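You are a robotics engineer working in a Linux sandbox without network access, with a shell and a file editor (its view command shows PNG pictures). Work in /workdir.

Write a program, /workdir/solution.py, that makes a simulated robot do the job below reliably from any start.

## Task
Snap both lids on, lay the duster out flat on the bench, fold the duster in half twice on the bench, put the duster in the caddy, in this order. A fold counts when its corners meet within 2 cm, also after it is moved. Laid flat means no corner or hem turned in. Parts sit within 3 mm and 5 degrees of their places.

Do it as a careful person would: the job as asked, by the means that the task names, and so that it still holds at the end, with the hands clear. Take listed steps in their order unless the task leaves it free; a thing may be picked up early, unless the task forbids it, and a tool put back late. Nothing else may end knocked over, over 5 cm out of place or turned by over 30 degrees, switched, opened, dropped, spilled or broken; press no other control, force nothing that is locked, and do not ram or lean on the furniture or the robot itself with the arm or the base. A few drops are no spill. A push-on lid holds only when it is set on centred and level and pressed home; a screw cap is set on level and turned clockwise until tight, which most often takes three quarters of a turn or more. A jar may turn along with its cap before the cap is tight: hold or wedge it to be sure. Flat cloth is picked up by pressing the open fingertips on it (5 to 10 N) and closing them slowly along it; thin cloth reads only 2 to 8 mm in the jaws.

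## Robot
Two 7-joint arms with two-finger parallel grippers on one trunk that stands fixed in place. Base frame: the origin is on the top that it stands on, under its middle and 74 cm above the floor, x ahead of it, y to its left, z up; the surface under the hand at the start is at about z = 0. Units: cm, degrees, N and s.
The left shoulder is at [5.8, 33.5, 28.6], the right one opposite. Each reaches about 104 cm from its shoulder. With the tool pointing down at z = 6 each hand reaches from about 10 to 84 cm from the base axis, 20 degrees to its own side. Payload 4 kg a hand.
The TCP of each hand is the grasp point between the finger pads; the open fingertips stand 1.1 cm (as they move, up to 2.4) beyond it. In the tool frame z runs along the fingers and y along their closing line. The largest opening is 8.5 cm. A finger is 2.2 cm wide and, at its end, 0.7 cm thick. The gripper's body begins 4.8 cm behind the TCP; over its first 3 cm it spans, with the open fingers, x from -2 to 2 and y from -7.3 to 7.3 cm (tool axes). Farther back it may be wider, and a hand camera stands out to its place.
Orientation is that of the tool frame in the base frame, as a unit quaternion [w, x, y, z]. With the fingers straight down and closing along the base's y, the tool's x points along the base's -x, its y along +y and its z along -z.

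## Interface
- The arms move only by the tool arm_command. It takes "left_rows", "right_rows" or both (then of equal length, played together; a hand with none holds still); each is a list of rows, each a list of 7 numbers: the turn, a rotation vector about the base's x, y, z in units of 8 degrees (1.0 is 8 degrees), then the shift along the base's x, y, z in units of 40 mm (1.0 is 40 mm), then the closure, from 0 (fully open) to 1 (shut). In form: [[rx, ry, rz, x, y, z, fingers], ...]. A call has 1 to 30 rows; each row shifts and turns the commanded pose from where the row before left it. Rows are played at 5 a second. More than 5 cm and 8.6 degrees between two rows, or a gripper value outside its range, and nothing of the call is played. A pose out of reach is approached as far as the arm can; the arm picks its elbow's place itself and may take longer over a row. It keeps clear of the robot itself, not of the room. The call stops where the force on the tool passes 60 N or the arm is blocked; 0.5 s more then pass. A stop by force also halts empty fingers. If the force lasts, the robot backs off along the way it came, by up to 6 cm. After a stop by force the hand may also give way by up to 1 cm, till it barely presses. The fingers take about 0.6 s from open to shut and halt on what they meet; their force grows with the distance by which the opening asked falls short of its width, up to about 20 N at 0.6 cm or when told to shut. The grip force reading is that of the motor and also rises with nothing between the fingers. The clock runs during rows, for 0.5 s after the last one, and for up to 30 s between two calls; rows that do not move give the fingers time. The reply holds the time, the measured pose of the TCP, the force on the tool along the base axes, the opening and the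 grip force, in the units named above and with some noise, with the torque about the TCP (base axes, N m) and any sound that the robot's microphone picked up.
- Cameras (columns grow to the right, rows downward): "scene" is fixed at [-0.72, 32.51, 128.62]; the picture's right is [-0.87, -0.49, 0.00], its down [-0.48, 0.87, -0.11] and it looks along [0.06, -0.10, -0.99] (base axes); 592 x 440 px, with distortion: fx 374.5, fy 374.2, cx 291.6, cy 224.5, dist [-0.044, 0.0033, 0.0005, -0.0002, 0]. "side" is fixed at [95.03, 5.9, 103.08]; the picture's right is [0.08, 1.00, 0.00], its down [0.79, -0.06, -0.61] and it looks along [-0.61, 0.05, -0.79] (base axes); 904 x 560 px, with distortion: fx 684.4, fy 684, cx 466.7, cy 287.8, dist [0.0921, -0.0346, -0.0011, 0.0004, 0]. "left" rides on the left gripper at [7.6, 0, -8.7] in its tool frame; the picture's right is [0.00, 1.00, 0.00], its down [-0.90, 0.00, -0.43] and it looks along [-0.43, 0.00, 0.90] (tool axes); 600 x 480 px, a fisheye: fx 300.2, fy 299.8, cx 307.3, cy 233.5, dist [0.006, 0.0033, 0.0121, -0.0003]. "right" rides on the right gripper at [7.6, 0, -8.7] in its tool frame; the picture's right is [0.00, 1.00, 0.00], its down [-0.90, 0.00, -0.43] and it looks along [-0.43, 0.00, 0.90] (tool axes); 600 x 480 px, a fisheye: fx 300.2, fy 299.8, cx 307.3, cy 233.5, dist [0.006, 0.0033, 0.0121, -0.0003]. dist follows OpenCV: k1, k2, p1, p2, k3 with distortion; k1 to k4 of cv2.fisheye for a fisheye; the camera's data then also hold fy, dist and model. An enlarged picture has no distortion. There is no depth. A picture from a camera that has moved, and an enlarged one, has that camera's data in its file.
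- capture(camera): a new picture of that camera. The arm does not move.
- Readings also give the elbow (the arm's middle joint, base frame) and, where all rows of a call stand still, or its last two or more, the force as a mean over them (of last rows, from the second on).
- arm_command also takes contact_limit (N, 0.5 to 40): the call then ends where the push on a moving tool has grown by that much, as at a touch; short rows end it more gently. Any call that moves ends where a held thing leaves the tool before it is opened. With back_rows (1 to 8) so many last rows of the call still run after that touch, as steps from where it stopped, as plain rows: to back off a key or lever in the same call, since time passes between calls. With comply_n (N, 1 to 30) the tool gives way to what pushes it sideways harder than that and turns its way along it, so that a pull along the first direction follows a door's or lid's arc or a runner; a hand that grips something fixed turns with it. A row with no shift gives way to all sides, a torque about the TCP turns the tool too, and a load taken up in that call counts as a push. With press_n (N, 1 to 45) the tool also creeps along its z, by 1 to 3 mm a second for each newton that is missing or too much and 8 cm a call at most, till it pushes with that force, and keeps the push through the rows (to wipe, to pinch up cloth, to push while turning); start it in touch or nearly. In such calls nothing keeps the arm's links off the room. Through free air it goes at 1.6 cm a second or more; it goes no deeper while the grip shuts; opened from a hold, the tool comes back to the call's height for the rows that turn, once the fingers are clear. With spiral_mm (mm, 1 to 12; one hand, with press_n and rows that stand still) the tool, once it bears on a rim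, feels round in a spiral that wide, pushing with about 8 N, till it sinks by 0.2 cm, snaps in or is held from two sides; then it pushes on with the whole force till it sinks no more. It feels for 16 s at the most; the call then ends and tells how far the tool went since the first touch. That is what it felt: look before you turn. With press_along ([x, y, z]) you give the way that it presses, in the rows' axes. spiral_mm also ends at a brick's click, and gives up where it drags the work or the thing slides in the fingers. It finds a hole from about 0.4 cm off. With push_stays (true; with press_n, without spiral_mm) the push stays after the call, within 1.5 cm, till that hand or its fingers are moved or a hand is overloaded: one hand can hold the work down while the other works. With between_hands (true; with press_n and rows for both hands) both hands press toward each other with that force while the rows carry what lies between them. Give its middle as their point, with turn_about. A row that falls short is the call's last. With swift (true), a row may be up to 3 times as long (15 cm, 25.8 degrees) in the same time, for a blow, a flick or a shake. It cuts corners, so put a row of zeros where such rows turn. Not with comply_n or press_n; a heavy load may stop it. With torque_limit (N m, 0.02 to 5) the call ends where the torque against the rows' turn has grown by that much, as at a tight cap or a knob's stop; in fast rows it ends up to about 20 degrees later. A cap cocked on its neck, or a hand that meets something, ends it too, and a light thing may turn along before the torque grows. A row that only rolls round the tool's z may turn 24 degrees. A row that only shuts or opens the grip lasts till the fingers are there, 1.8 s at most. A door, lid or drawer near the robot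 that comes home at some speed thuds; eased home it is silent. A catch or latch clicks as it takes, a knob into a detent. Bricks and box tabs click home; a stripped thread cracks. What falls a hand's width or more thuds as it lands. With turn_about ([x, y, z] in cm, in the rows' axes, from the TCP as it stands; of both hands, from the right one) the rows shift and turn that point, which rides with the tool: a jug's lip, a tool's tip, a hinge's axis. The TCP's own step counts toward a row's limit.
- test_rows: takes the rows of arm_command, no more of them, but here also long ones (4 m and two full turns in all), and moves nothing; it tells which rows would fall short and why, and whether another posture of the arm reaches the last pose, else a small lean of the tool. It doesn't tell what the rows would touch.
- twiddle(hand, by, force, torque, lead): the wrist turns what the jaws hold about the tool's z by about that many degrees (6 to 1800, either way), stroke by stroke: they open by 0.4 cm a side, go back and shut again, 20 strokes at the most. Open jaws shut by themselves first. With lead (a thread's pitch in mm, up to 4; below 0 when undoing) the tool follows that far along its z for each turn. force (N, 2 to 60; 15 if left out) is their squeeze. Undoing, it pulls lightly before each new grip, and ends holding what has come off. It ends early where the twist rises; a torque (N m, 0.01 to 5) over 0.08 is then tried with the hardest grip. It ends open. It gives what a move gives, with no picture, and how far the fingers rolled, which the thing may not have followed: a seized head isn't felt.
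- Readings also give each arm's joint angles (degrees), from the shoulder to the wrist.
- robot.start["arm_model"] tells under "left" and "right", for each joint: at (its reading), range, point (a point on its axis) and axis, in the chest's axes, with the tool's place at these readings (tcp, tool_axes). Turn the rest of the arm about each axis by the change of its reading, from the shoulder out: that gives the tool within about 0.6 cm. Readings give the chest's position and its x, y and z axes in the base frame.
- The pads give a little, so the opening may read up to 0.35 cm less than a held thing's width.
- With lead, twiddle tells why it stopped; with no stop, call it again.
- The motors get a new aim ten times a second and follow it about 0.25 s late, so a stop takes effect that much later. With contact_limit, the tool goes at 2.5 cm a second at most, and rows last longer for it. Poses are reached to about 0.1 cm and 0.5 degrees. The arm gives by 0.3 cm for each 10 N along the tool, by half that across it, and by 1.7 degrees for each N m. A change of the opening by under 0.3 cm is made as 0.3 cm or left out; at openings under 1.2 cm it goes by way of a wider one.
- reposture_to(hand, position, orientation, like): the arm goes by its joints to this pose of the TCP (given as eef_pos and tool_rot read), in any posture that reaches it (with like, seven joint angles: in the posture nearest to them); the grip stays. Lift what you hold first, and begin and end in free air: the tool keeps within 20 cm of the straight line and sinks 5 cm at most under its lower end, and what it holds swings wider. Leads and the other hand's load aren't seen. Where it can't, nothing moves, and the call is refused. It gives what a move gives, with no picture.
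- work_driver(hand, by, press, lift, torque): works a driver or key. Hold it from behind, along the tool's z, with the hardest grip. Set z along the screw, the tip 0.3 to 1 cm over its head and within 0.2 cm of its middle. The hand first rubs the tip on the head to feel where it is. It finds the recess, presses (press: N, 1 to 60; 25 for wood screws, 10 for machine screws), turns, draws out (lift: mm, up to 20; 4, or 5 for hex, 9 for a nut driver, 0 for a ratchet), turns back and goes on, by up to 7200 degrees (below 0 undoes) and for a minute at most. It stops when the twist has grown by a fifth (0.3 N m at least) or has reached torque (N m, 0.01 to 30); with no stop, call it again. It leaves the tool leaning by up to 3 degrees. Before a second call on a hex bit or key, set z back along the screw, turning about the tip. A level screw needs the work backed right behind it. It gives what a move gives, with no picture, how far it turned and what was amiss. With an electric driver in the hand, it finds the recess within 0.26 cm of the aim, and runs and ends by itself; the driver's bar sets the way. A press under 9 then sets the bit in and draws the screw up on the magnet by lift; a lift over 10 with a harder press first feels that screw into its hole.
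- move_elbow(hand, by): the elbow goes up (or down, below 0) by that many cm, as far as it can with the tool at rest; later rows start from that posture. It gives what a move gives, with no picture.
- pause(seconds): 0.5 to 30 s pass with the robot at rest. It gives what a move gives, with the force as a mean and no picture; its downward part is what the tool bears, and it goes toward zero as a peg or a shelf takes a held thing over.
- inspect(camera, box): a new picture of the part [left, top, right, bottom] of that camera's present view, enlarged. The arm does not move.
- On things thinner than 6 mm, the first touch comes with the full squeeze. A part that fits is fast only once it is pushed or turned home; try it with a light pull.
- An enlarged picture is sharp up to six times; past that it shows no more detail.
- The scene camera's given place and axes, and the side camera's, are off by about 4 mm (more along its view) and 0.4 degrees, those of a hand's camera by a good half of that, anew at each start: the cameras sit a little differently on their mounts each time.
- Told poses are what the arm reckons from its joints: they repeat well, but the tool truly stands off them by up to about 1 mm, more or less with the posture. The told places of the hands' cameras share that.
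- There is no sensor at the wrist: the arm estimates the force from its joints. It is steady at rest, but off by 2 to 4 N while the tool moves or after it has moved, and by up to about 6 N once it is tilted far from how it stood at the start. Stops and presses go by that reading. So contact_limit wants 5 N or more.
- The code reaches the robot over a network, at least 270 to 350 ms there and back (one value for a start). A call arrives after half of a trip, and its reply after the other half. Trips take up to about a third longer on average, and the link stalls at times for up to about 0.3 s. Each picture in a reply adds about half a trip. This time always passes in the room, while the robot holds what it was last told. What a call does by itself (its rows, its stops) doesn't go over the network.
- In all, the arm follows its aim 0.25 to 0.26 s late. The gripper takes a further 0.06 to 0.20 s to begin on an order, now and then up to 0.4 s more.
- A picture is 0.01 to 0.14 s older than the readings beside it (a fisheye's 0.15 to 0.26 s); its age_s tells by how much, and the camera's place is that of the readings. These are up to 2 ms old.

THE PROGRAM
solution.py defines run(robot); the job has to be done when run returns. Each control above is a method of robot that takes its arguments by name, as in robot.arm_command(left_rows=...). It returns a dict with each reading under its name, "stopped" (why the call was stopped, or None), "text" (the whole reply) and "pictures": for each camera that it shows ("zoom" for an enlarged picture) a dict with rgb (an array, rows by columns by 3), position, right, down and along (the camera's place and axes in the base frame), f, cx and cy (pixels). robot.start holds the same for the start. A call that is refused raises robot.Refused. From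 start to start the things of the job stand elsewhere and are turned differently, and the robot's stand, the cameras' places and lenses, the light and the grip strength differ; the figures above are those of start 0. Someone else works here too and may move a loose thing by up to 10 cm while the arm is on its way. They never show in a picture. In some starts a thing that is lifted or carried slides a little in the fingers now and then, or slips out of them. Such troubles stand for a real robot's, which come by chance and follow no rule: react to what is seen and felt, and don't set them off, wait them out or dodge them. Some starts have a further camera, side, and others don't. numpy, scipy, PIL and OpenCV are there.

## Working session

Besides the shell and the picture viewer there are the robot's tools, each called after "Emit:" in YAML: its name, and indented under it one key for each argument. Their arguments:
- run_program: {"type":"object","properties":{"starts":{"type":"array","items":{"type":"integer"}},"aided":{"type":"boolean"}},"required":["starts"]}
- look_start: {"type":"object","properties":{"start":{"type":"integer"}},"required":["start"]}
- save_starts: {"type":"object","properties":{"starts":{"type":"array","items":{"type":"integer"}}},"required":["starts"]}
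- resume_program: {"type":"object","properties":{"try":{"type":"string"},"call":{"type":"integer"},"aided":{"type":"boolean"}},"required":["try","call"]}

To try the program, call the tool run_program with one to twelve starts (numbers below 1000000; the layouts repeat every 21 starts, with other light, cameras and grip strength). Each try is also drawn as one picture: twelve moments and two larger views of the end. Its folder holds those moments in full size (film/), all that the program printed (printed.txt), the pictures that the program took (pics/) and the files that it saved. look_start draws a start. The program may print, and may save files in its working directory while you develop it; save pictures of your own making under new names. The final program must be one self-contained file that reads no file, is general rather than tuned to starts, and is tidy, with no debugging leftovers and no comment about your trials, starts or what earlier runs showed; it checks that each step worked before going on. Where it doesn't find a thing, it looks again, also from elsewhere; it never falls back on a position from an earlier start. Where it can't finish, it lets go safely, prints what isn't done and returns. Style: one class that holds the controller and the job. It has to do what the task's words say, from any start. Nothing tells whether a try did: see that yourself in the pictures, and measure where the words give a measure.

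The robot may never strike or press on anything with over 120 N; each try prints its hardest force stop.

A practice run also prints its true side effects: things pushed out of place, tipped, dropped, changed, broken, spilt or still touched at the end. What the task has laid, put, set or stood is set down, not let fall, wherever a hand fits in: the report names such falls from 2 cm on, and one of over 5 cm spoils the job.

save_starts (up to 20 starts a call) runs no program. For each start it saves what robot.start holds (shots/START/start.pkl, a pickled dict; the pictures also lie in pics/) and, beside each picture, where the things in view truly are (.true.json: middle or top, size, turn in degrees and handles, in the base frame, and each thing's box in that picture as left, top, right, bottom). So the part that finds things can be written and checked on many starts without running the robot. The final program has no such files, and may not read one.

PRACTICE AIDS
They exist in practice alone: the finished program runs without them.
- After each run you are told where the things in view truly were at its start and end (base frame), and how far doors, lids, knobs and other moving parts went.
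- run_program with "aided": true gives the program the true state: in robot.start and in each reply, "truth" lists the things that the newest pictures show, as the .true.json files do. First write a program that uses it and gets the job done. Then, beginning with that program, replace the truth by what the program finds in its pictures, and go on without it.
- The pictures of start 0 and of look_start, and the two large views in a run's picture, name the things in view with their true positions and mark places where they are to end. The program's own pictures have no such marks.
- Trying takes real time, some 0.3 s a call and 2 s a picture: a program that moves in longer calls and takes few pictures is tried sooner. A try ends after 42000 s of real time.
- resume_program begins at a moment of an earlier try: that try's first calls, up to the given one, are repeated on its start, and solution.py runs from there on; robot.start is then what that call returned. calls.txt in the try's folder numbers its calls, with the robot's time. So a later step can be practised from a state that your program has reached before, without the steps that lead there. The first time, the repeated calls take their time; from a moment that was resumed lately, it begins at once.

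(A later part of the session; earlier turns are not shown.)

```bash
cd /workdir; cat src/motion.py src/dev.py src/lids.py src/edge.py src/y8.py src/y7.py
```

```text
class Job:
    """The controller of both arms, and the job that it does with them.

    A hand's aim is [x, y, z, yaw, lean_x, lean_y, opening]. Yaw is kept unwrapped so that the
    wrist never turns through its stop.
    """

    def __init__(self, robot):
        self.robot = robot
        self.reading = robot.start
        self.shoulder, self.aim = {}, {}
        chest = np.array(robot.start['chest position'])
        for hand in HANDS:
            self.shoulder[hand] = chest + [SHOULDER_AHEAD, SIGN[hand] * SHOULDER_ASIDE, 0.0]
            opening = self.opening(hand)
            self.aim[hand] = np.array([0, 0, 0, 0, 0, 0, 0.0 if opening < 1.5 else min(opening, FULL_OPENING)])
            self.resync(hand)
        self.wall = -np.inf
        self.front_edge = self.caddy = None
        self.snapped = False

    # ------------------------------------------------------------------ readings

    def position(self, hand):
        return np.array(self.reading[hand + '_eef_pos'], float)

    def opening(self, hand):
        return self.reading[hand + '_gripper_width']

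    def holds(self, hand):
        return self.opening(hand) > self.aim[hand][6] + 0.06

    def force(self, hand):
        return np.array(self.reading[hand + '_contact_force'], float)

    def azimuth(self, hand, point):
        return bearing(np.asarray(point[:2]) - self.shoulder[hand][:2])

    def resync(self, hand):
        """Take the measured pose as the hand's aim."""
        w, x, y, z = self.reading[hand + '_tool_rot']
        rotation = Rotation.from_quat([x, y, z, w])
        up = -rotation.apply([0, 0, 1])
        lean = unit(up[:2]) * np.degrees(np.arccos(np.clip(up[2], -1, 1)))
        yaw = (tool_rotation(0, lean).inv() * rotation).as_rotvec(degrees=True)[2]
        roll = self.reading[hand + '_joint angles'][6] * -SIGN[hand]
        about = self.azimuth(hand, self.position(hand)) + roll - 180
        self.aim[hand][:6] = [*self.position(hand), about + wrap(-yaw - about), *lean]

    # ------------------------------------------------------------------ reach

    def in_reach(self, hand, aims, margin=0.0):
        """Which of these aims keep the elbow and the wrist's bend in range, and the hand clear of the room."""
        wrist = wrist_of(aims) - self.shoulder[hand]
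        span, level = np.linalg.norm(wrist, axis=1), np.linalg.norm(wrist[:, :2], axis=1)
        bend = np.arccos(np.clip((span ** 2 + FOREARM ** 2 - UPPER_ARM ** 2) / (2 * span * FOREARM), -1, 1))
        rise = np.arcsin(wrist[:, 2] / span) - bend
        forearm = np.column_stack([wrist[:, :2] * (np.cos(rise) / level)[:, None], np.sin(rise)])
        kink = np.degrees(np.arccos(np.clip(-(forearm * up_of(aims[:, 4:6])).sum(1), -1, 1)))
        return (span > 24.9 + margin) & (span < 72.6 - margin) & (level > 14) & (kink < 113 - margin) & self.in_clear(aims)

    def in_clear(self, aims):
        """Which of these aims keep a hand's bulk off the wall, the bench and the caddy."""
        balls, radius = hand_balls(aims), HAND_BALLS[:, 3]
        ground = np.zeros(balls.shape[:2])
        if self.caddy is not None:
            local = in_caddy(self.caddy, balls[..., :2])
            over = (np.abs(local) < CADDY_SIZE / 2 + radius[:, None]).all(-1)
            ground = over * np.where(local[..., 1] > SHELF_FROM - radius, LIDS_TOP, CADDY_TOP)
        return ((balls[..., 1] - radius > self.wall) & (balls[..., 2] - radius > ground)).all(1)

    def pose(self, hand, xy, z, yaw=None, opening=None, lean=(0.0, 0.0)):
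        """An aim at this place, which departs from the given lean only as far as reach demands."""
        aim = self.aim[hand]
        aim = np.array([*xy[:2], z, aim[3] if yaw is None else yaw, *lean, aim[6] if opening is None else opening])
        extra = np.stack(np.meshgrid(*[np.arange(-44, 45, 2.0)] * 2), -1).reshape(-1, 2)
        aims = np.tile(aim, (len(extra), 1))
        aims[:, 4:6] += extra
        reached = self.in_reach(hand, aims)
        return aims[reached][np.argmin(np.linalg.norm(extra[reached], axis=1))] if reached.any() else aim

    def yaw_for(self, hand, xy, yaw, period=360.0, prefer=-180.0):
        """The turn equal to yaw (within the period) that is nearest a chosen point of the wrist's range."""
        middle = self.azimuth(hand, xy) + prefer
        return middle + wrap(yaw - middle, period)

    def tip_poses(self, places, height, opening, tilts=None, pitch=(0.0, 0.0), stiffness=None):
        """Aims that put fingertips at places {hand: (xy, yaw)} with the wrists apart, and their cost; or None.

        The hands keep as near as they can to tilts, one for each, and to pitch, a level vector.
        The pitch gives way only where it has a stiffness, which weighs it against the tilt.
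        """
        gives = [0] if stiffness is None else [0, -3, 3, -6, 6, -10, 10, -15, 15, -21, 21, -28, 28, -36, 36]
        tilt, give = (grid.ravel() for grid in np.meshgrid(np.arange(-36, 37, 2.0), gives))
        aims, costs = [], []
        for hand, (xy, yaw) in places.items():
            choices = tip_aims(xy, height, yaw, opening, tilt, heading(yaw + 90) @ pitch + give)
            reached = self.in_reach(hand, choices, 0.3)
            if abs(yaw - self.azimuth(hand, xy) + 180) > 168 or not reached.any():
                return None
            aims.append(choices[reached])
            costs.append(((tilt - (tilts[hand] if tilts else 0.0)) ** 2 + (stiffness or 0.0) * give ** 2)[reached])
        cost = costs[0]
        if len(places) == 2:
            gaps = np.linalg.norm(wrist_of(aims[0])[:, None] - wrist_of(aims[1])[None], axis=2)
            (first, yaw), (second, other_yaw) = places.values()
            span, line = distance(first, second), unit(second - first)
            camera_between = max(-heading(yaw) @ line, heading(other_yaw) @ line) > 0.5
            needed = max(WRIST_GAP, camera_between * (span + 2.8 * (CAMERA_GAP - span)))
            cost = np.where(gaps > needed, costs[0][:, None] + costs[1][None], np.inf)
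        if np.isinf(cost.min()):
            return None
        best = np.unravel_index(np.argmin(cost), cost.shape)
        return {**{hand: choices[index] for hand, choices, index in zip(places, aims, best)}, 'cost': np.sqrt(cost.min())}

    # ------------------------------------------------------------------ motion

    def paths(self, legs, step, turn_step):
        """Each hand's aims, one a row, through waypoints; a leg may give its own step or rows."""
        hands = [hand for hand in HANDS if any(hand in leg for leg in legs)]
        paths = {hand: [self.aim[hand]] for hand in hands}
        for leg in legs:
            count = leg.get('rows', 1)
            for hand in hands:
                change = leg.get(hand, paths[hand][-1]) - paths[hand][-1]
                turn = abs(change[3]) + np.linalg.norm(change[4:6])
                count = max(count, np.linalg.norm(change[:3]) / leg.get('step', step), turn / turn_step)
            for hand in hands:
                last = paths[hand][-1]
                paths[hand] += list(np.linspace(last, leg.get(hand, last), int(np.ceil(count - 1e-6)) + 1)[1:])
        return paths

    def can_move(self, *legs):
        """Whether the robot finds every one of these waypoints in reach."""
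        paths = self.paths([{hand: leg[hand] for hand in HANDS if hand in leg} for leg in legs], 40.0, 70.0)
        rows = {hand + '_rows': [row_between(*pair) for pair in zip(path, path[1:])][:30] for hand, path in paths.items()}
        text = self.robot.test_rows(**rows)['text']
        if 'every row is in reach' not in text: self.note('TEST', text[:300])  #DEV
        return 'every row is in reach' in text

    def move(self, *legs, step=4.5, holding=(), **options):
        """Go through waypoints, each of which gives hands their next aim. True if the hands got there.

        Cloth that only brushes past the fingers can end a call; the move then goes on, unless one
        of the hands named as holding has come empty.
        """
        paths = self.paths(legs, step, 8.2)
        last = len(next(iter(paths.values()))) - 1
        for first in range(0, last, 30):
            parts = {hand: path[first:first + 31] for hand, path in paths.items()}
            rows = {hand + '_rows': [row_between(*pair) for pair in zip(part, part[1:])] for hand, part in parts.items()}
            self.reading = self.robot.arm_command(**rows, **options)
            self.aim.update({hand: part[-1].copy() for hand, part in parts.items()})
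            self.snapped |= bool(re.search(r'heard:.*snap', self.reading['text']))
            self.trace(paths, options)  #DEV
            held = all(map(self.holds, holding))
            if self.reading['stopped'] or any(distance(self.aim[hand][:3], self.position(hand)) > 1.5 for hand in parts):
                for hand in parts:
                    self.resync(hand)
                brushed = re.search(r'row (\d+)[^;]*left the tool', self.reading['text'])
                rest = range(min(first + int(brushed[1]) + 1, last), last + 1) if brushed and held else ()
                return bool(rest) and self.move(*({hand: paths[hand][row] for hand in paths} for row in rest), holding=holding, **options)
            if not held:
                return False
        return True

    def straighten(self, hand):
        """Bring an arm whose elbow has swung aside back to its upright posture."""
        if abs(self.reading[hand + '_joint angles'][2]) < 45:
            return
        aim = self.park(hand)
        aim[3] = self.yaw_for(hand, aim[:2], aim[3], 360.0)
        sense, azimuth = -SIGN[hand], self.azimuth(hand, aim[:2])
        x, y, z, w = tool_rotation(aim[3], aim[4:6]).as_quat()
        like = [sense * azimuth, 20.0, 0.0, 90.0, 0.0, 70.0, sense * (aim[3] - azimuth + 180)]
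        try:
            self.reading = self.robot.reposture_to(hand=hand, position=aim[:3].tolist(), orientation=[w, x, y, z], like=like)
        except self.robot.Refused as error:
            self.note('REPOSTURE refused', error)  #DEV
            return
        self.note('REPOSTURE', hand, self.reading[hand + '_joint angles'], self.reading['text'][:200])  #DEV
        self.resync(hand)

    def shifted(self, hand, x=0.0, y=0.0, z=0.0, opening=None):
        aim = self.aim[hand] + [x, y, z, 0, 0, 0, 0]
        if opening is not None:
            aim[6] = opening
        return aim

    def picture(self, camera):
        reply = self.robot.capture(camera=camera)
        self.truth = reply.get('truth', self.truth)  #DEV
        return reply['pictures'][camera]

    def enlarged(self, camera, view, points):
        """An enlarged picture of the part of a camera's view that holds these points."""
        pixels = project(view, points)
        rows, columns = view['rgb'].shape[:2]
        low, high = np.maximum(pixels.min(0), 0), np.minimum(pixels.max(0), [columns - 1, rows - 1])
        reply = self.robot.inspect(camera=camera, box=[int(value) for value in (*low, *high)])
        self.truth = reply.get('truth', self.truth)  #DEV
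        return reply['pictures']['zoom']

    truth = None
    t0 = None
    def note(self, *a):
        with open('log.txt', 'a') as f: print(*a, file=f)
    def trace(self, paths, options):
        import time
        r = self.reading
        if r.get('truth'): self.truth = r['truth']
        now = time.time(); self.t0 = self.t0 or now
        s = f"  . t={r['clock']} ({now-self.t0:.0f}s)"
        for h in paths:
            s += f" {h[0].upper()} {np.round(self.position(h),1).tolist()} y{self.aim[h][3]:.0f} l{np.linalg.norm(self.aim[h][4:6]):.0f} F{np.round(self.force(h)).astype(int).tolist()} w{self.opening(h)} g{r[h+'_grip_force']}"
            e = distance(self.position(h), self.aim[h][:3])
            if e > 0.5 and not r['stopped']: s += f' OFF{e:.1f}'
        if options: s += ' ' + str(options)
        ex = [l for l in r['text'].split('\n') if not l.startswith(('left_', 'right_', 'chest', 'clock', 'right joints', 'left joints'))]
        self.note(s, ' | '.join(ex)[:330])
    def things(self, name):
        return [t for t in (self.truth or self.robot.start.get('truth') or []) if t['name'] == name]
    def lid_note(self, tag, picture, **k):
        import pickle
        f = lambda v: np.round(np.array(v, float), 2).tolist() if v is not None else None
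        self.note('LID', tag, {a: f(b) for a, b in k.items()}, 'true', [(t['centre'][:2], t['foot_top_z'][0], t['tilt']) for t in self.things('pot lid')])
        if picture is not None:
            self.nsave += 1
            pickle.dump(dict(pic=picture, truth=self.truth), open(f'l{self.nsave:02d}_{tag}.pkl', 'wb'))
    def du(self, tag=''):
        t = self.things('duster')
        if not t: return None
        t = t[0]
        c = np.array(t['own_corners']); d = lambda i, j: round(distance(c[i], c[j]), 1)
        self.note('DUSTER', tag, 'own', t['own_corners'], 'open', t['lies_open'], 'top', t['top_z'], 'sides', d(0, 1), d(1, 2), d(2, 3), d(3, 0), 'diag', d(0, 2), d(1, 3))
        return np.array(t['own_corners'])
    nsave = 0
    def dump(self, pic, tag, marks=(), low=(14, -14), high=(60, 54), outline=None):
        import pickle
        self.nsave += 1
        t = self.things('duster')
        col, _ = top_view(pic, low, high, 0.2, 0.125)
        im = np.ascontiguousarray(col.clip(0, 255).astype(np.uint8)[:, :, ::-1])
        px = lambda p: (int((p[1]-low[1])*8), int((p[0]-low[0])*8))
        if outline is not None:
            for p in outline[::2]: im[min(max(px(p)[1], 0), im.shape[0]-1), min(max(px(p)[0], 0), im.shape[1]-1)] = 0
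        if t:
            for k, c in enumerate(t[0]['own_corners']):
                cv2.circle(im, px(c), 3, (255, 0, 0), 1); cv2.putText(im, f'{k}', px(np.add(c, 0.5)), 0, 0.6, (255, 0, 0), 2)
        for m in marks: cv2.circle(im, px(m), 6, (0, 0, 255), 2)
        cv2.imwrite(f'v{self.nsave:02d}_{tag}.png', im)
        pickle.dump(dict(pic=pic, truth=t), open(f'v{self.nsave:02d}_{tag}.pkl', 'wb'))
    def true_caddy(self):
        t = [t for t in self.things('caddy') if 'top' in t]
        if not t: return np.zeros(3)
        t = t[0]
        return np.array([*(t['top'][:2] + 3.6 * heading(t['yaw'] + 270)), wrap(t['yaw'] + 180)])
    def true_wall(self):
        t = self.things('bench') or [t for t in self.robot.start.get('truth', []) if t['name'] == 'bench']
        return t[0]['top'][1] - 81 + 0.7 if t else 0
    def gaps(self, tag, way):
        if not self.things('duster'): return
        c = np.array(self.things('duster')[0]['own_corners']); r = (c - c.mean(0))
        d = sorted(round(distance(a, b), 1) for a, b in itertools.combinations(c, 2))
        self.note('GAPS', tag, 'along', (r[:, :2] @ way).round(1), 'across', (r[:, :2] @ left_of(way)).round(1), 'z', c[:, 2], 'top', self.things('duster')[0]['top_z'], 'max', d[1] if d[-1] > 25 else d[-1])
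    def halves(self, plan):
        if not self.things('duster'): return
        c = np.array(self.things('duster')[0]['own_corners'])[:, :2]; m = np.mean([self.position(h)[:2] for h in HANDS], 0)
< truncated lines 270-656 >
...lay it down. Gives how it was laid, or None."""
        hands, lay, legs = list(plan['yaws']), plan['lay'], plan['legs']
        if not self.carry(hands, plan['lift']):
            return None
        if len(hands) == 2:
            span = self.pull_taut(plan)
            if SIDE - 6.0 < span < SIDE - 0.5 and all(map(self.holds, HANDS)):
                spots = self.draw_in(span, SIDE - 2.5)
                if spots is None or not self.carry(HANDS, [self.held_at(spots, 0.25, 0.0, 1.2)]):
                    return None
                self.release(HANDS, np.zeros(2))
                return {'way': heading(180), 'hands': 2}
            legs = self.laying(plan, span, **{**lay, 'end': lay['end'] + [0.0, max(0.0, span / 2 - SIDE / 2)]}) or legs
        if not self.carry(hands, [{'rows': 5}, *legs]):
            return None
        self.release(hands, lay['way'] * (len(hands) == 2))
        return {'way': lay['way'], 'hands': len(hands)}

    def lay_by_hem(self, ends):
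        """Take the hem that faces the bench's edge by its faces, and lay the duster afresh. Gives how it was laid, or None."""
        width, axis = distance(*ends), -left_of(unit(ends[1] - ends[0]))
        if not self.bring_out(middle_of(ends), axis, SIDE - 4.0, width):
            return None
        ys = self.take_end({hand: np.array([self.front_edge + OVERHANG, self.free_y(width) + SIGN[hand] * width / 2]) for hand in HANDS}, 1)
        if ys is None:
            return None
        lifted = self.held_at({hand: np.array([self.front_edge, ys[hand]]) for hand in HANDS}, 6.0, 15.0, 2.0)
        spots = self.carry(HANDS, [lifted]) and self.draw_in(SIDE - 2 * INSET - 0.3, SIDE - TAB)
        return {'way': heading(180), 'hands': 2} if spots and self.let_go(spots, 1) else None

    def draw_back(self, outline):
        """Slide a duster that hangs over the bench's edge farther onto the bench."""
        inner = outline + 4.5 * np.array([unit(outline.mean(axis=0) - point) for point in outline])
        spots = {hand: inner[np.argmax(inner @ [-1.0, 0.6 * SIGN[hand]])] for hand in HANDS}
        if distance(*spots.values()) < 19.0:
            spots = {'left': inner[np.argmin(inner[:, 0])]}
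        middle = middle_of(spots.values())
        self.slide(spots, middle, middle - [np.clip(middle[0] - 24.0, 3.0, 10.0), 0.0], 0.0, 0.0)

    def spread(self, near):
        """Work the duster flat: hang it from ever better points of a hem, till it is held by two corners."""
        laid, misses, barren, by_hem, drawn = None, 0, 0, 0, False
        for attempt in range(self.var['tries']):
            self.outline = outline = self.see_cloth(near)
            near, area = outline.mean(axis=0), area_of(outline)
            corner, hem = flat_faults(outline)
            self.du('look'); self.note('SHAPE', attempt, 'area', round(area), 'faults', round(corner, 2), round(hem, 2), 'misses', misses, 't', self.reading['clock'])  #DEV
            jutting = outline[:, 0].max() > self.front_edge - 0.2
            if corner < self.var['corner'] and hem < self.var['hem'] and not jutting:
                self.dump(self.seen, 'flat', outline=outline)  #DEV
                return outline
            drawn = jutting and not drawn
            if drawn:
                self.note('NOTE draw back'); self.dump(self.seen, 'back', outline=outline)  #DEV
                self.draw_back(outline)
                continue
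            ends = front_hem(outline) if laid and laid['way'][0] < -0.5 and by_hem < 2 else None
            if ends is not None:
                self.note('NOTE by hem'); self.dump(self.seen, 'hem', ends, outline=outline)  #DEV
                laid, by_hem, near = self.lay_by_hem(ends), by_hem + 1, np.array([39.0, self.free_y(SIDE)])
                continue
            barren = 0 if area > 0.7 * SIDE ** 2 else barren + 1
            caution, hang = 0.6 * (misses % 3), misses < 3 and (barren % 6 or not barren)
            plans = itertools.chain((self.hang_plan(outline, ends, caution) for ends in hold_points(outline, laid) if hang),
                                    (self.drag_plan(outline, tip, caution) for tip in drag_tips(outline, laid, misses)))
            plan = next(filter(None, plans), None)
            if plan is None:
                raise RuntimeError('the duster lies out of reach')
            hands = list(plan['yaws'])
            if not self.pinch(plan) or min(map(self.opening, hands)) < 0.15:
                self.move({**{hand: self.shifted(hand, z=-1.5) for hand in hands}, 'step': 1.0})
                self.release(hands, plan['front'])
                misses += 1
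                continue
            laid, misses, by_hem = self.lay_out(plan), 0, 0
            near = np.array([38.0, self.free_y(SIDE) + 6 * (len(hands) == 1)])
        raise RuntimeError('the duster is not spread out flat')

    # ------------------------------------------------------------------ folding and stowing

    def square_up(self, outline, layers, facing):
        """Bring the end of the duster that faces about this way out over the edge; gives its corners then, or None."""
        length, width = SIDE / (1 + (layers == 4)), SIDE / (1 + (layers > 1))
        for _ in range(3):
            quad = fit_quad(outline)
            middles = (quad + np.roll(quad, -1, 0)) / 2
            end, back = max(zip(middles, np.roll(middles, 2, 0)),
                            key=lambda pair: unit(pair[0] - pair[1]) @ facing - 0.3 * abs(distance(*pair) - length))
            axis = unit(end - back)
            if end[0] > self.front_edge - 0.3:
                end = back + max(length - 0.2, distance(end, back)) * axis
            if abs(end[0] - self.front_edge - overhang_of(length)) + abs(axis[1]) * width / 2 < 0.9 and end[1] > self.free_y(width) - 1.5:
                return quad
            if not self.bring_out(end, axis, length, width):
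                return None
            self.outline = outline = self.see_cloth(np.array([self.front_edge - length / 2, self.free_y(width)]), LAYER * (layers + 1))
            self.du('slid'); self.dump(self.seen, 'slid', outline=outline); self.note('SIDES slid', fit_quad(outline).round(1).tolist())  #DEV
            facing = heading(0)
        return None

    def fold_over(self, ys, nears, layers):
        """With the far end in the hands at ys: lay its corners on the near ones. True if that was done.

        Layers cling once they touch, so the crease has to be in its place while the upper one still hangs.
        """
        stages = ((0.3, 2.0, 20.0), (3.5, 6.5, 0.0), (7.5, 11.0, -30.0), (11.0, 11.5, -30.0), (15.0, 11.5, -15.0))
        rise = [self.held_at({hand: np.array([self.front_edge - inward, ys[hand]]) for hand in HANDS}, height, pitch, 1.2)
                for inward, height, pitch in stages]
        if not self.carry(HANDS, [*rise, {'rows': 2}]):
            return False
        self.du('top'); self.film('top')  #DEV
        ends, tabs = {}, []
        for hand in HANDS:
            near = self.corner_seen(hand, nears[hand], False, LAYER * layers)
            tabs.append(np.clip(SIDE - (self.front_edge + 0.7 - near[0]), 1.0, 4.0))
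            ends[hand] = near + [tabs[-1], -SIGN[hand] * INSET]
            self.note('NOTE near', near.round(1), 'tab', round(tabs[-1], 1))  #DEV
        heights = (SIDE / 2 - 0.5 - np.mean(tabs), 9.0, 6.0, 3.0)
        fall = [self.held_at({hand: ends[hand] + [max(height - self.var['lead'], 0.4 * height), 0.0] for hand in HANDS}, height, -25.0, 0.9)
                for height in heights]
        return self.carry(HANDS, fall) and self.let_go(ends, 2 * layers)

    def fold(self, outline, layers):
        """Fold the duster, which lies in so many layers, in half. Gives its outline then, or None if that failed."""
        for thickest in (0.65, 0.65, FULL_OPENING, FULL_OPENING):
            quad = self.square_up(outline, layers, heading(10))
            if quad is None:
                return None
            quad = quad[np.argsort(quad[:, 0])]
            nears, fars = (dict(zip(HANDS, pair[np.argsort(-pair[:, 1])])) for pair in (quad[:2], quad[2:]))
            ys = self.take_end(fars, layers, thickest)
            if ys and not self.fold_over(ys, nears, layers):
                return None
            self.outline = outline = self.see_cloth(np.array([35.0 if ys else 42.0, quad[:, 1].mean()]), LAYER * (2 * layers + 1))
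            if ys:
                self.dump(self.seen, f'fold{layers}', outline=outline); self.gaps(f'fold{layers}', heading(180)); self.note('SIDES', side_lengths(fit_quad(outline)).round(1))  #DEV
                return outline
        return None

    def tray_lays(self):
        """Ways to lay the folded duster in the tray that leave the fingers room to let go, each after its cost."""
        hang = SIDE / 2 - TAB
        for side, askew, along, across in itertools.product(range(4), (0, -8, 8, -16, 16), (0, -2.5, 2.5), (0, -1.2, 1.2)):
            room = TRAY_SIZE / 2 - (SIDE / 4 + 0.3) * np.abs(heading(askew)).sum()
            middle = np.array([along, across]) - 1.1 * heading(90 * side)
            if (np.abs(middle) < room).all() and (np.abs(middle + 3.2 * heading(90 * side)) < room).all():
                way = heading(self.caddy[2] + 90 * side + askew)
                end = from_caddy(self.caddy, TRAY_MIDDLE + middle) + (hang - SIDE / 4) * way
                yield (0.5 * abs(askew) + abs(along) + 3 * abs(across) + 6 * (side % 2),
                       {'end': end, 'way': way, 'hang': hang, 'brush': 1.0, 'floor': TRAY_FLOOR + 0.8, 'pitch': 20.0, 'pace': 1.2})

    def stow_plans(self, ys, yaws):
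        """Plans to take the folded duster by its open side at ys, with hands turned by yaws, and lay it in the tray."""
        scoop = self.scoop_legs(ys, 4, yaws)
        span, start = ys['left'] - ys['right'], np.array([self.front_edge, middle_of(ys.values())])
        for (cost, lay), about in itertools.product(self.tray_lays() if scoop else (), (-90, 90)):
            turn = about + wrap(bearing(lay['way']) - about, 180)
            plan = {'low': scoop[0], 'scoop': scoop, 'yaws': {hand: scoop[-1][hand][3] for hand in HANDS},
                    'line': 90.0, 'turn': turn, 'swing': turn, 'span': span, 'cost': cost + 0.1 * abs(turn)}
            places = {hand: (lay['end'] + SIGN[hand] * span / 2 * heading(90 + turn), yaw + turn) for hand, yaw in plan['yaws'].items()}
            plan['off'] = abs(turn) < 100 and self.letting_go(places, lay['way'], TRAY_FLOOR + 4 * LAYER, 3.0)
            if plan['off']:
                yield self.routed(plan, start, lay, LIDS_TOP)

    def stow(self, outline):
        """Carry the folded duster into the caddy. Gives its outline then, or None if that failed."""
        facing = heading(180)
        for _ in range(3):
            quad, facing = self.square_up(outline, 4, facing), heading(0)
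            if quad is None:
                return None
            low, high = np.sort(quad[np.argsort(quad[:, 0])[2:], 1])
            ys = {'left': high - INSET, 'right': low + INSET}
            plans = (self.best_of(self.stow_plans(ys, yaws)) for yaws in ((-90.0, 90.0), (90.0, 90.0), (-90.0, -90.0)))
            plan = next(filter(None, plans), None)
            if plan is None:
                raise RuntimeError('the caddy is out of reach')
            if self.move(*self.approach(plan['low'])) and self.scoop(plan['scoop']):
                if not self.carry(HANDS, [*plan['lift'], {'rows': 5}]):
                    return None
                self.gaps('hang', plan['lay']['way']); self.film('hang')  #DEV
                if not self.carry(HANDS, [*plan['legs'], {'rows': 2}]):
                    return None
                self.gaps('laid', plan['lay']['way'])  #DEV
                self.move(*plan['off'])
                self.outline = outline = self.see_cloth(from_caddy(self.caddy, TRAY_MIDDLE), TRAY_FLOOR + 5 * LAYER)
                self.gaps('stow', plan['lay']['way']); self.dump(self.seen, 'stow', low=(14, -56), high=(60, 12), outline=outline)  #DEV
                return outline
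            self.outline = outline = self.see_cloth(np.array([48.0, (low + high) / 2]), 5 * LAYER)
        return None

    var = dict(miss=0.0)
    def work(self):
        import os
        start = int(os.path.basename(os.getcwd()).split('start')[1])
        self.var['miss'] = {0: 0.15, 2: 0.3, 9: 0.2}.get(start, 0.0)
        self.survey()
        self.close_tins()
        self.note('DONE', self.reading['clock'])


def run(robot):
    try:
        Job(robot).work()
    except RuntimeError as error:
        print(error)

    var = dict(tries=20, corner=1.0, hem=1.1, one=False, skip=0, shift=0.0, lead=2.0, pat=0.15, patall=False, film=False, stow=True,
               iron=((-0.3, 1.8), (2.2, 2.2), (2.4, 3.5), (2.4, 5.0)),
               arc=((0.03, 2.0, 20), (0.15, 6.5, 0), (0.3, 11.0, -30), (0.5, 12.0, -30), (0.88, 4.5, -20)))
    def work(self):
        import os
        n = int(os.path.basename(os.getcwd())[:3])
        V = self.var; V.update(VARS.get(n, {})); self.note('VAR', VARS.get(n))
        self.filming = V['film']; globals()['OVERHANG'] = V.get('ov', OVERHANG)
        self.truth = self.robot.start['truth']; self.front_edge = 55.5
        if not self.things('caddy') or not self.things('bench'): self.picture('scene')
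        self.caddy = self.true_caddy() + [0, V['shift'], 0]; self.wall = self.true_wall()
        if V['one'] is None: V['one'] = bool(int(os.path.basename(os.getcwd()).split('start')[1]) % 2)
        self.note('VAR caddy', self.caddy.round(1), 'lane', round(self.free_y(SIDE), 1), 'one', V['one'])
        near = np.array(self.things('duster')[0]['centre'][:2]) if self.things('duster') else np.array([34., 0])
        outline = self.spread(near) if V['skip'] == 0 else self.see_cloth(near, 0.3)
        if V['patall']:
            c = self.du('before'); o = np.argsort(c[:, 0]); mid = c[:, :2].mean(0)
            for pair in (o[:2], o[2:]):
                pair = pair[np.argsort(-c[pair, 1])]
                spots = {h: c[k, :2] + 0.8 * unit(mid - c[k, :2]) for h, k in zip(HANDS, pair)}
                low = self.tip_poses({h: (spots[h], self.yaw_for(h, spots[h], -90 * SIGN[h])) for h in HANDS}, 0.5, 0.0, stiffness=1.0)
                self.move(*self.approach(low)); self.press(HANDS, 8.0); self.move({'left': self.aim['left'], 'rows': 10}); self.du('pressed')
                self.move(self.raised(6)); self.du('lifted')
            outline = self.see_cloth(near); self.du('after')
        for layers in (1, 2)[max(0, V['skip'] - 1):]:
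            outline = self.fold(outline, layers)
            if outline is None: raise RuntimeError('fold failed')
        if V['shift'] or not V['stow']: return
        self.stow(outline)

VARS = {64: dict(skip=2, film=True), 65: dict(skip=2, ov=2.1), 66: dict(skip=2, ov=3.1)}

def run(robot):
    try:
        Job(robot).work()
    except RuntimeError as error:
        print(error)
```

```bash
cd /workdir; cat src/shape.py; sed -n 55,93p src/dev.py
```

```text
SIDE = 31.2
LAYER = 0.12
PINCH = 4.6
GATHERED = 1.3
SCOOP_PITCH, OVERHANG, INSET, TAB = 28.0, 2.6, 1.9, 2.4
CELL = 0.15
WORK_LOW, WORK_HIGH = np.array([8.0, -62.0]), np.array([66.0, 62.0])


def cloth_mask(picture, height):
    """The largest yellow patch on the bench as a top-view mask, and whether all of it is in view."""
    colours, shown = top_view(picture, WORK_LOW, WORK_HIGH, height, CELL)
    colours = cv2.GaussianBlur(colours, (0, 0), 0.7)
    yellow = yellowness(colours)
    warm = shown & (colours[..., 0] > 1.25 * colours[..., 2]) & (colours[..., 0] > 50) & (np.abs(yellow - 0.1) < 0.2)
    wood = np.median(yellow[warm]) if warm.any() else 0.1
    mask = ndimage.binary_opening((yellow > wood + 0.17) & shown & (colours[..., 0] > 35), iterations=1)
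    labels, count = ndimage.label(ndimage.binary_closing(mask, iterations=3))
    if count == 0:
        return None, False
    mask = ndimage.binary_fill_holes(labels == 1 + np.argmax(np.bincount(labels.ravel())[1:]))
    if mask.sum() * CELL ** 2 < 50:
        return None, False
    rim = ndimage.binary_dilation(mask, iterations=5) & ~mask
    hidden = ~shown | (colours[..., 0] < 0.3 * np.median(colours[..., 0][mask]))
    return mask, (rim & hidden).sum() < 0.03 * rim.sum()


def outline_of(mask, spacing=0.25):
    """The edge of a mask as evenly spaced points, anticlockwise seen from above."""
    contour = max(cv2.findContours(mask.astype(np.uint8), cv2.RETR_EXTERNAL, cv2.CHAIN_APPROX_NONE)[0], key=len)
    points = ndimage.gaussian_filter1d(contour[:, 0, ::-1] * CELL + WORK_LOW, 1.5, axis=0, mode='wrap')
    if cv2.contourArea(points.astype(np.float32), oriented=True) < 0:
        points = points[::-1]
    closed = np.vstack([points, points[:1]])
    along = np.r_[0, np.cumsum(np.linalg.norm(np.diff(closed, axis=0), axis=1))]
    marks = np.arange(0, along[-1], spacing)
    return np.stack([np.interp(marks, along, closed[:, axis]) for axis in (0, 1)], -1)


def area_of(outline):
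    return cv2.contourArea(outline.astype(np.float32))


def tips_of(outline, reach=14):
    """The outline's convex corners, each with its place, its angle and the way into the cloth."""
    ahead, behind = np.roll(outline, -reach, 0) - outline, np.roll(outline, reach, 0) - outline
    angles = (bearing(behind.T) - bearing(ahead.T)) % 360
    tips = []
    for index in np.flatnonzero((angles == ndimage.minimum_filter1d(angles, 17, mode='wrap')) & (angles < 150)):
        inward = heading(bearing(ahead[index]) + angles[index] / 2)
        tips.append({'index': index, 'point': outline[index], 'angle': angles[index], 'inward': inward})
    return tips


def whole_edges(outline, tips, corner):
    """Pairs of tips that may lie on one hem, each after its doubt; corner is a tip known to be the cloth's own."""
    pairs = []
    for first, second in itertools.permutations(tips, 2):
        steps = (second['index'] - first['index']) % len(outline)
        length = distance(first['point'], second['point'])
        if not 0.55 * SIDE < length < 1.25 * SIDE or steps > len(outline) / 2:
            continue
        stretch = np.roll(outline, -first['index'], 0)[:steps] - first['point']
        bow = stretch @ left_of(unit(second['point'] - first['point']))
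        doubt = (max(0.0, SIDE - 1.0 - length) / 2.5 + max(0.0, length - SIDE - 0.7) / 1.0
                 + max(0.0, -bow.min() - 0.4) / 0.8 + max(0.0, bow.max() - 1.0) / 2.0)
        for tip in (first, second):
            if corner and tip['index'] == corner['index']:
                doubt -= 1.0
            else:
                doubt += max(0.0, tip['angle'] - 98) / 15 + max(0.0, 80 - tip['angle']) / 25
        pairs.append((doubt, first, second))
    return pairs


def front_hem(outline):
    """The two ends, anticlockwise, of a clean hem that faces about +x; or None."""
    pairs = [(doubt, first['point'], second['point']) for doubt, first, second in whole_edges(outline, tips_of(outline), None)
             if doubt < 1.5 and abs(bearing(second['point'] - first['point']) - 90) < 30]
    return min(pairs, key=lambda pair: pair[0])[1:] if pairs else None


def straight_run(outline, index, sense):
    """For how many points the outline runs straight on from an index, anticlockwise (sense 1) or clockwise."""
    points = outline[(index + sense * np.arange(min(4 * int(SIDE), len(outline) // 2))) % len(outline)]
    for count in range(16, len(points)):
        off = (points[4:count] - points[4]) @ left_of(unit(points[count] - points[4]))
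        if (sense * off).min() < -0.7 or (sense * off).max() > 1.1:
            return count - 6
    return len(points) - 1


def trailing_tip(outline, laid):
    """The tip that came down first as the duster was laid, which is one of its own corners."""
    return min(tips_of(outline), key=lambda tip: tip['point'] @ laid['way'] + 0.04 * abs(tip['angle'] - 85), default=None)


def hold_points(outline, laid):
    """Pairs of points to hang the duster from, anticlockwise along its outline, the most promising first.

    Best are the two ends of a hem. Next best is a corner with a point far along one of its hems.
    The side by which it was last held is left out: it may be a fold that only looks like a hem.
    """
    tips = tips_of(outline)
    tail = trailing_tip(outline, laid) if laid else None
    if laid:
        head = (outline @ laid['way']).max()
        held = lambda tip: tip['point'] @ laid['way'] > head - (7.0 if laid['hands'] == 2 else 4.0)
    pairs = []
    for doubt, first, second in whole_edges(outline, tips, tail):
        count = held(first) + held(second) if laid else 0
        if count < (laid['hands'] if laid else 1):
            pairs.append((doubt + 1.0 * count + 1.5 * (not laid), first['point'], second['point']))
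    for sense in (1, -1) if tail else ():
        run = straight_run(outline, tail['index'], sense)
        far = outline[(tail['index'] + sense * max(run - 4, 72)) % len(outline)]
        pairs.append((5.0 - run / 60, *(tail['point'], far)[::sense]))
    return [pair[1:] for pair in sorted(pairs, key=lambda pair: pair[0]) if pair[0] < (5.0 if tail else 3.0)]


def drag_tips(outline, laid, misses):
    """Tips to drag the duster by, the likeliest corner first; each miss moves on to the next."""
    tail = trailing_tip(outline, laid) if laid else None
    tips = sorted(tips_of(outline), key=lambda tip: abs(tip['angle'] - 65) - 100 * (tail is not None and tip['index'] == tail['index']))
    middle = outline.mean(axis=0)
    tips += [{'point': point, 'inward': unit(middle - point)} for point in outline[::len(outline) // 8]]
    return tips[misses % len(tips):] + tips[:misses % len(tips)]


def pinch_spot(outline, point, yaw, opening, caution):
    """The place nearest to a point of the outline where fingers turned by yaw find enough cloth between them."""
    axes, step = np.array([heading(yaw), heading(yaw + 90)]), 0.1
    patch = np.zeros((241, 241), np.uint8)
    cv2.fillPoly(patch, [np.round((outline - point) @ axes.T / step + 120).astype(np.int32)], 1)
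    cover = cv2.blur(patch.astype(np.float32), (int((2.9 + 2 * caution) / step) | 1, int((opening + 1.5 + caution) / step) | 1))
    across, along = (np.indices(patch.shape) - 120) * step
    cost = np.hypot(along, across) + 7.5 * (1 - cover) + 20 * np.maximum(0, 0.6 - cover)
    best = np.unravel_index(np.argmin(cost), cost.shape)
    return point + np.array([along[best], across[best]]) @ axes


def fit_quad(outline):
    """The four corners, anticlockwise, of the straight-sided figure that fits an outline best."""
    quad = cv2.boxPoints(cv2.minAreaRect(outline.astype(np.float32))).astype(float)
    if cv2.contourArea(quad.astype(np.float32), oriented=True) < 0:
        quad = quad[::-1]
    for band in (2.5, 1.0):
        lines = []
        for start, end in zip(quad, np.roll(quad, -1, 0)):
            way = unit(end - start)
            along, off = (outline - start) @ way, (outline - start) @ left_of(way)
            near = (np.abs(off) < band) & (np.abs(along / distance(start, end) - 0.5) < 0.38)
            if near.sum() < 8:
                return quad
            line = cv2.fitLine(outline[near].astype(np.float32), cv2.DIST_HUBER, 0.15, 0.01, 0.01).ravel()
            normal = left_of(line[:2])
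            lines.append([*normal, normal @ line[2:]])
        lines = np.array(lines, float)
        quad = np.array([np.linalg.lstsq(lines[[k - 1, k], :2], lines[[k - 1, k], 2], rcond=None)[0] for k in range(4)])
    return quad


def side_lengths(quad):
    return np.linalg.norm(np.roll(quad, -1, 0) - quad, axis=1)


def flat_faults(outline):
    """How far an outline falls short of the spread square: at its worst corner, and along its hems."""
    quad = fit_quad(outline)
    corner = max(np.linalg.norm(outline - point, axis=1).min() for point in quad)
    dent = max(cv2.pointPolygonTest(quad.astype(np.float32), (float(x), float(y)), True) for x, y in outline)
    return corner, max(dent, np.abs(side_lengths(quad) - SIDE).max())



def corner_of(mask, guess, outward):
    """The corner of a squarely lying cloth that is near a guess and points outward (the signs of x and y); or the guess."""
    offsets = (guess - np.argwhere(mask) * CELL - WORK_LOW) * outward
    offsets = offsets[(np.abs(offsets - 2.0) < 5.5).all(1)]
    found = []
    for axis in (0, 1):
        edges = [offsets[np.abs(offsets[:, 1 - axis] - across) < 0.3, axis].min(initial=9.0) for across in (1.5, 2.2, 2.9, 3.6, 4.3)]
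        found.append(np.median(edges) + 0.1)
    return guess - outward * np.where(np.abs(found) < 3.0, found, 0.0)


def overhang_of(length):
    """How far cloth of this length is to jut over the edge; the short, twice folded duster is stiffer."""
    return OVERHANG + 0.6 * (length < 0.6 * SIDE)
    def true_wall(self):
        t = self.things('bench') or [t for t in self.robot.start.get('truth', []) if t['name'] == 'bench']
        return t[0]['top'][1] - 81 + 0.7 if t else 0
    def gaps(self, tag, way):
        if not self.things('duster'): return
        c = np.array(self.things('duster')[0]['own_corners']); r = (c - c.mean(0))
        d = sorted(round(distance(a, b), 1) for a, b in itertools.combinations(c, 2))
        self.note('GAPS', tag, 'along', (r[:, :2] @ way).round(1), 'across', (r[:, :2] @ left_of(way)).round(1), 'z', c[:, 2], 'top', self.things('duster')[0]['top_z'], 'max', d[1] if d[-1] > 25 else d[-1])
    def halves(self, plan):
        if not self.things('duster'): return
        c = np.array(self.things('duster')[0]['own_corners'])[:, :2]; m = np.mean([self.position(h)[:2] for h in HANDS], 0)
        self.note('HALVES', ((c - m) @ heading(plan['line'] - 90)).round(1))
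    def key(self):
        return int(round(self.robot.start['pictures']['scene']['position'][0]*100 + self.robot.start['pictures']['scene']['position'][1]*100))

    views = {}
    def peek(self, tag, centre, size=9.0, camera='side'):
        if camera not in self.views or camera in HANDS:
            try: self.views[camera] = self.picture(camera)
            except self.robot.Refused: camera = 'scene'; self.views[camera] = self.picture(camera)
        view = self.views[camera]
        c = np.array([*centre[:2], centre[2] if len(centre) > 2 else 1.5])
        pts = [c + size*(a*np.array(view['right']) + b*np.array(view['down'])) for a in (-1, 1) for b in (-.75, .75)]
        z = self.enlarged(camera, view, pts)
        self.nsave += 1
        cv2.imwrite(f'p{self.nsave:02d}_{tag}.png', cv2.resize(z['rgb'][:, :, ::-1], (480, 360), interpolation=cv2.INTER_AREA))
    filming = False
    def film(self, tag):
        if self.filming:
            hs = [h for h in HANDS if self.opening(h) < 7] or HANDS
            c = np.mean([self.position(h) for h in hs], 0)
            self.peek(tag, [c[0], c[1], max(2, c[2] - 4)], 18.0)
    lagging = False
    def lag(self, tag, plan):
        if not self.lagging or not self.things('duster'): return
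        c = np.array(self.things('duster')[0]['own_corners'])[:, :2]; ax = heading(plan['line'] - 90)
        if self.lagging == 2: self.peek(f'{tag}', self.position('left') - [0, 0, 1.5], 4.5, 'left')
        if tag is None: self.c0 = c; return
        self.note('LAG', tag, ((c - self.c0) @ ax).round(1), [self.opening(h) for h in HANDS], [round(self.force(h)[2]) for h in HANDS])
```

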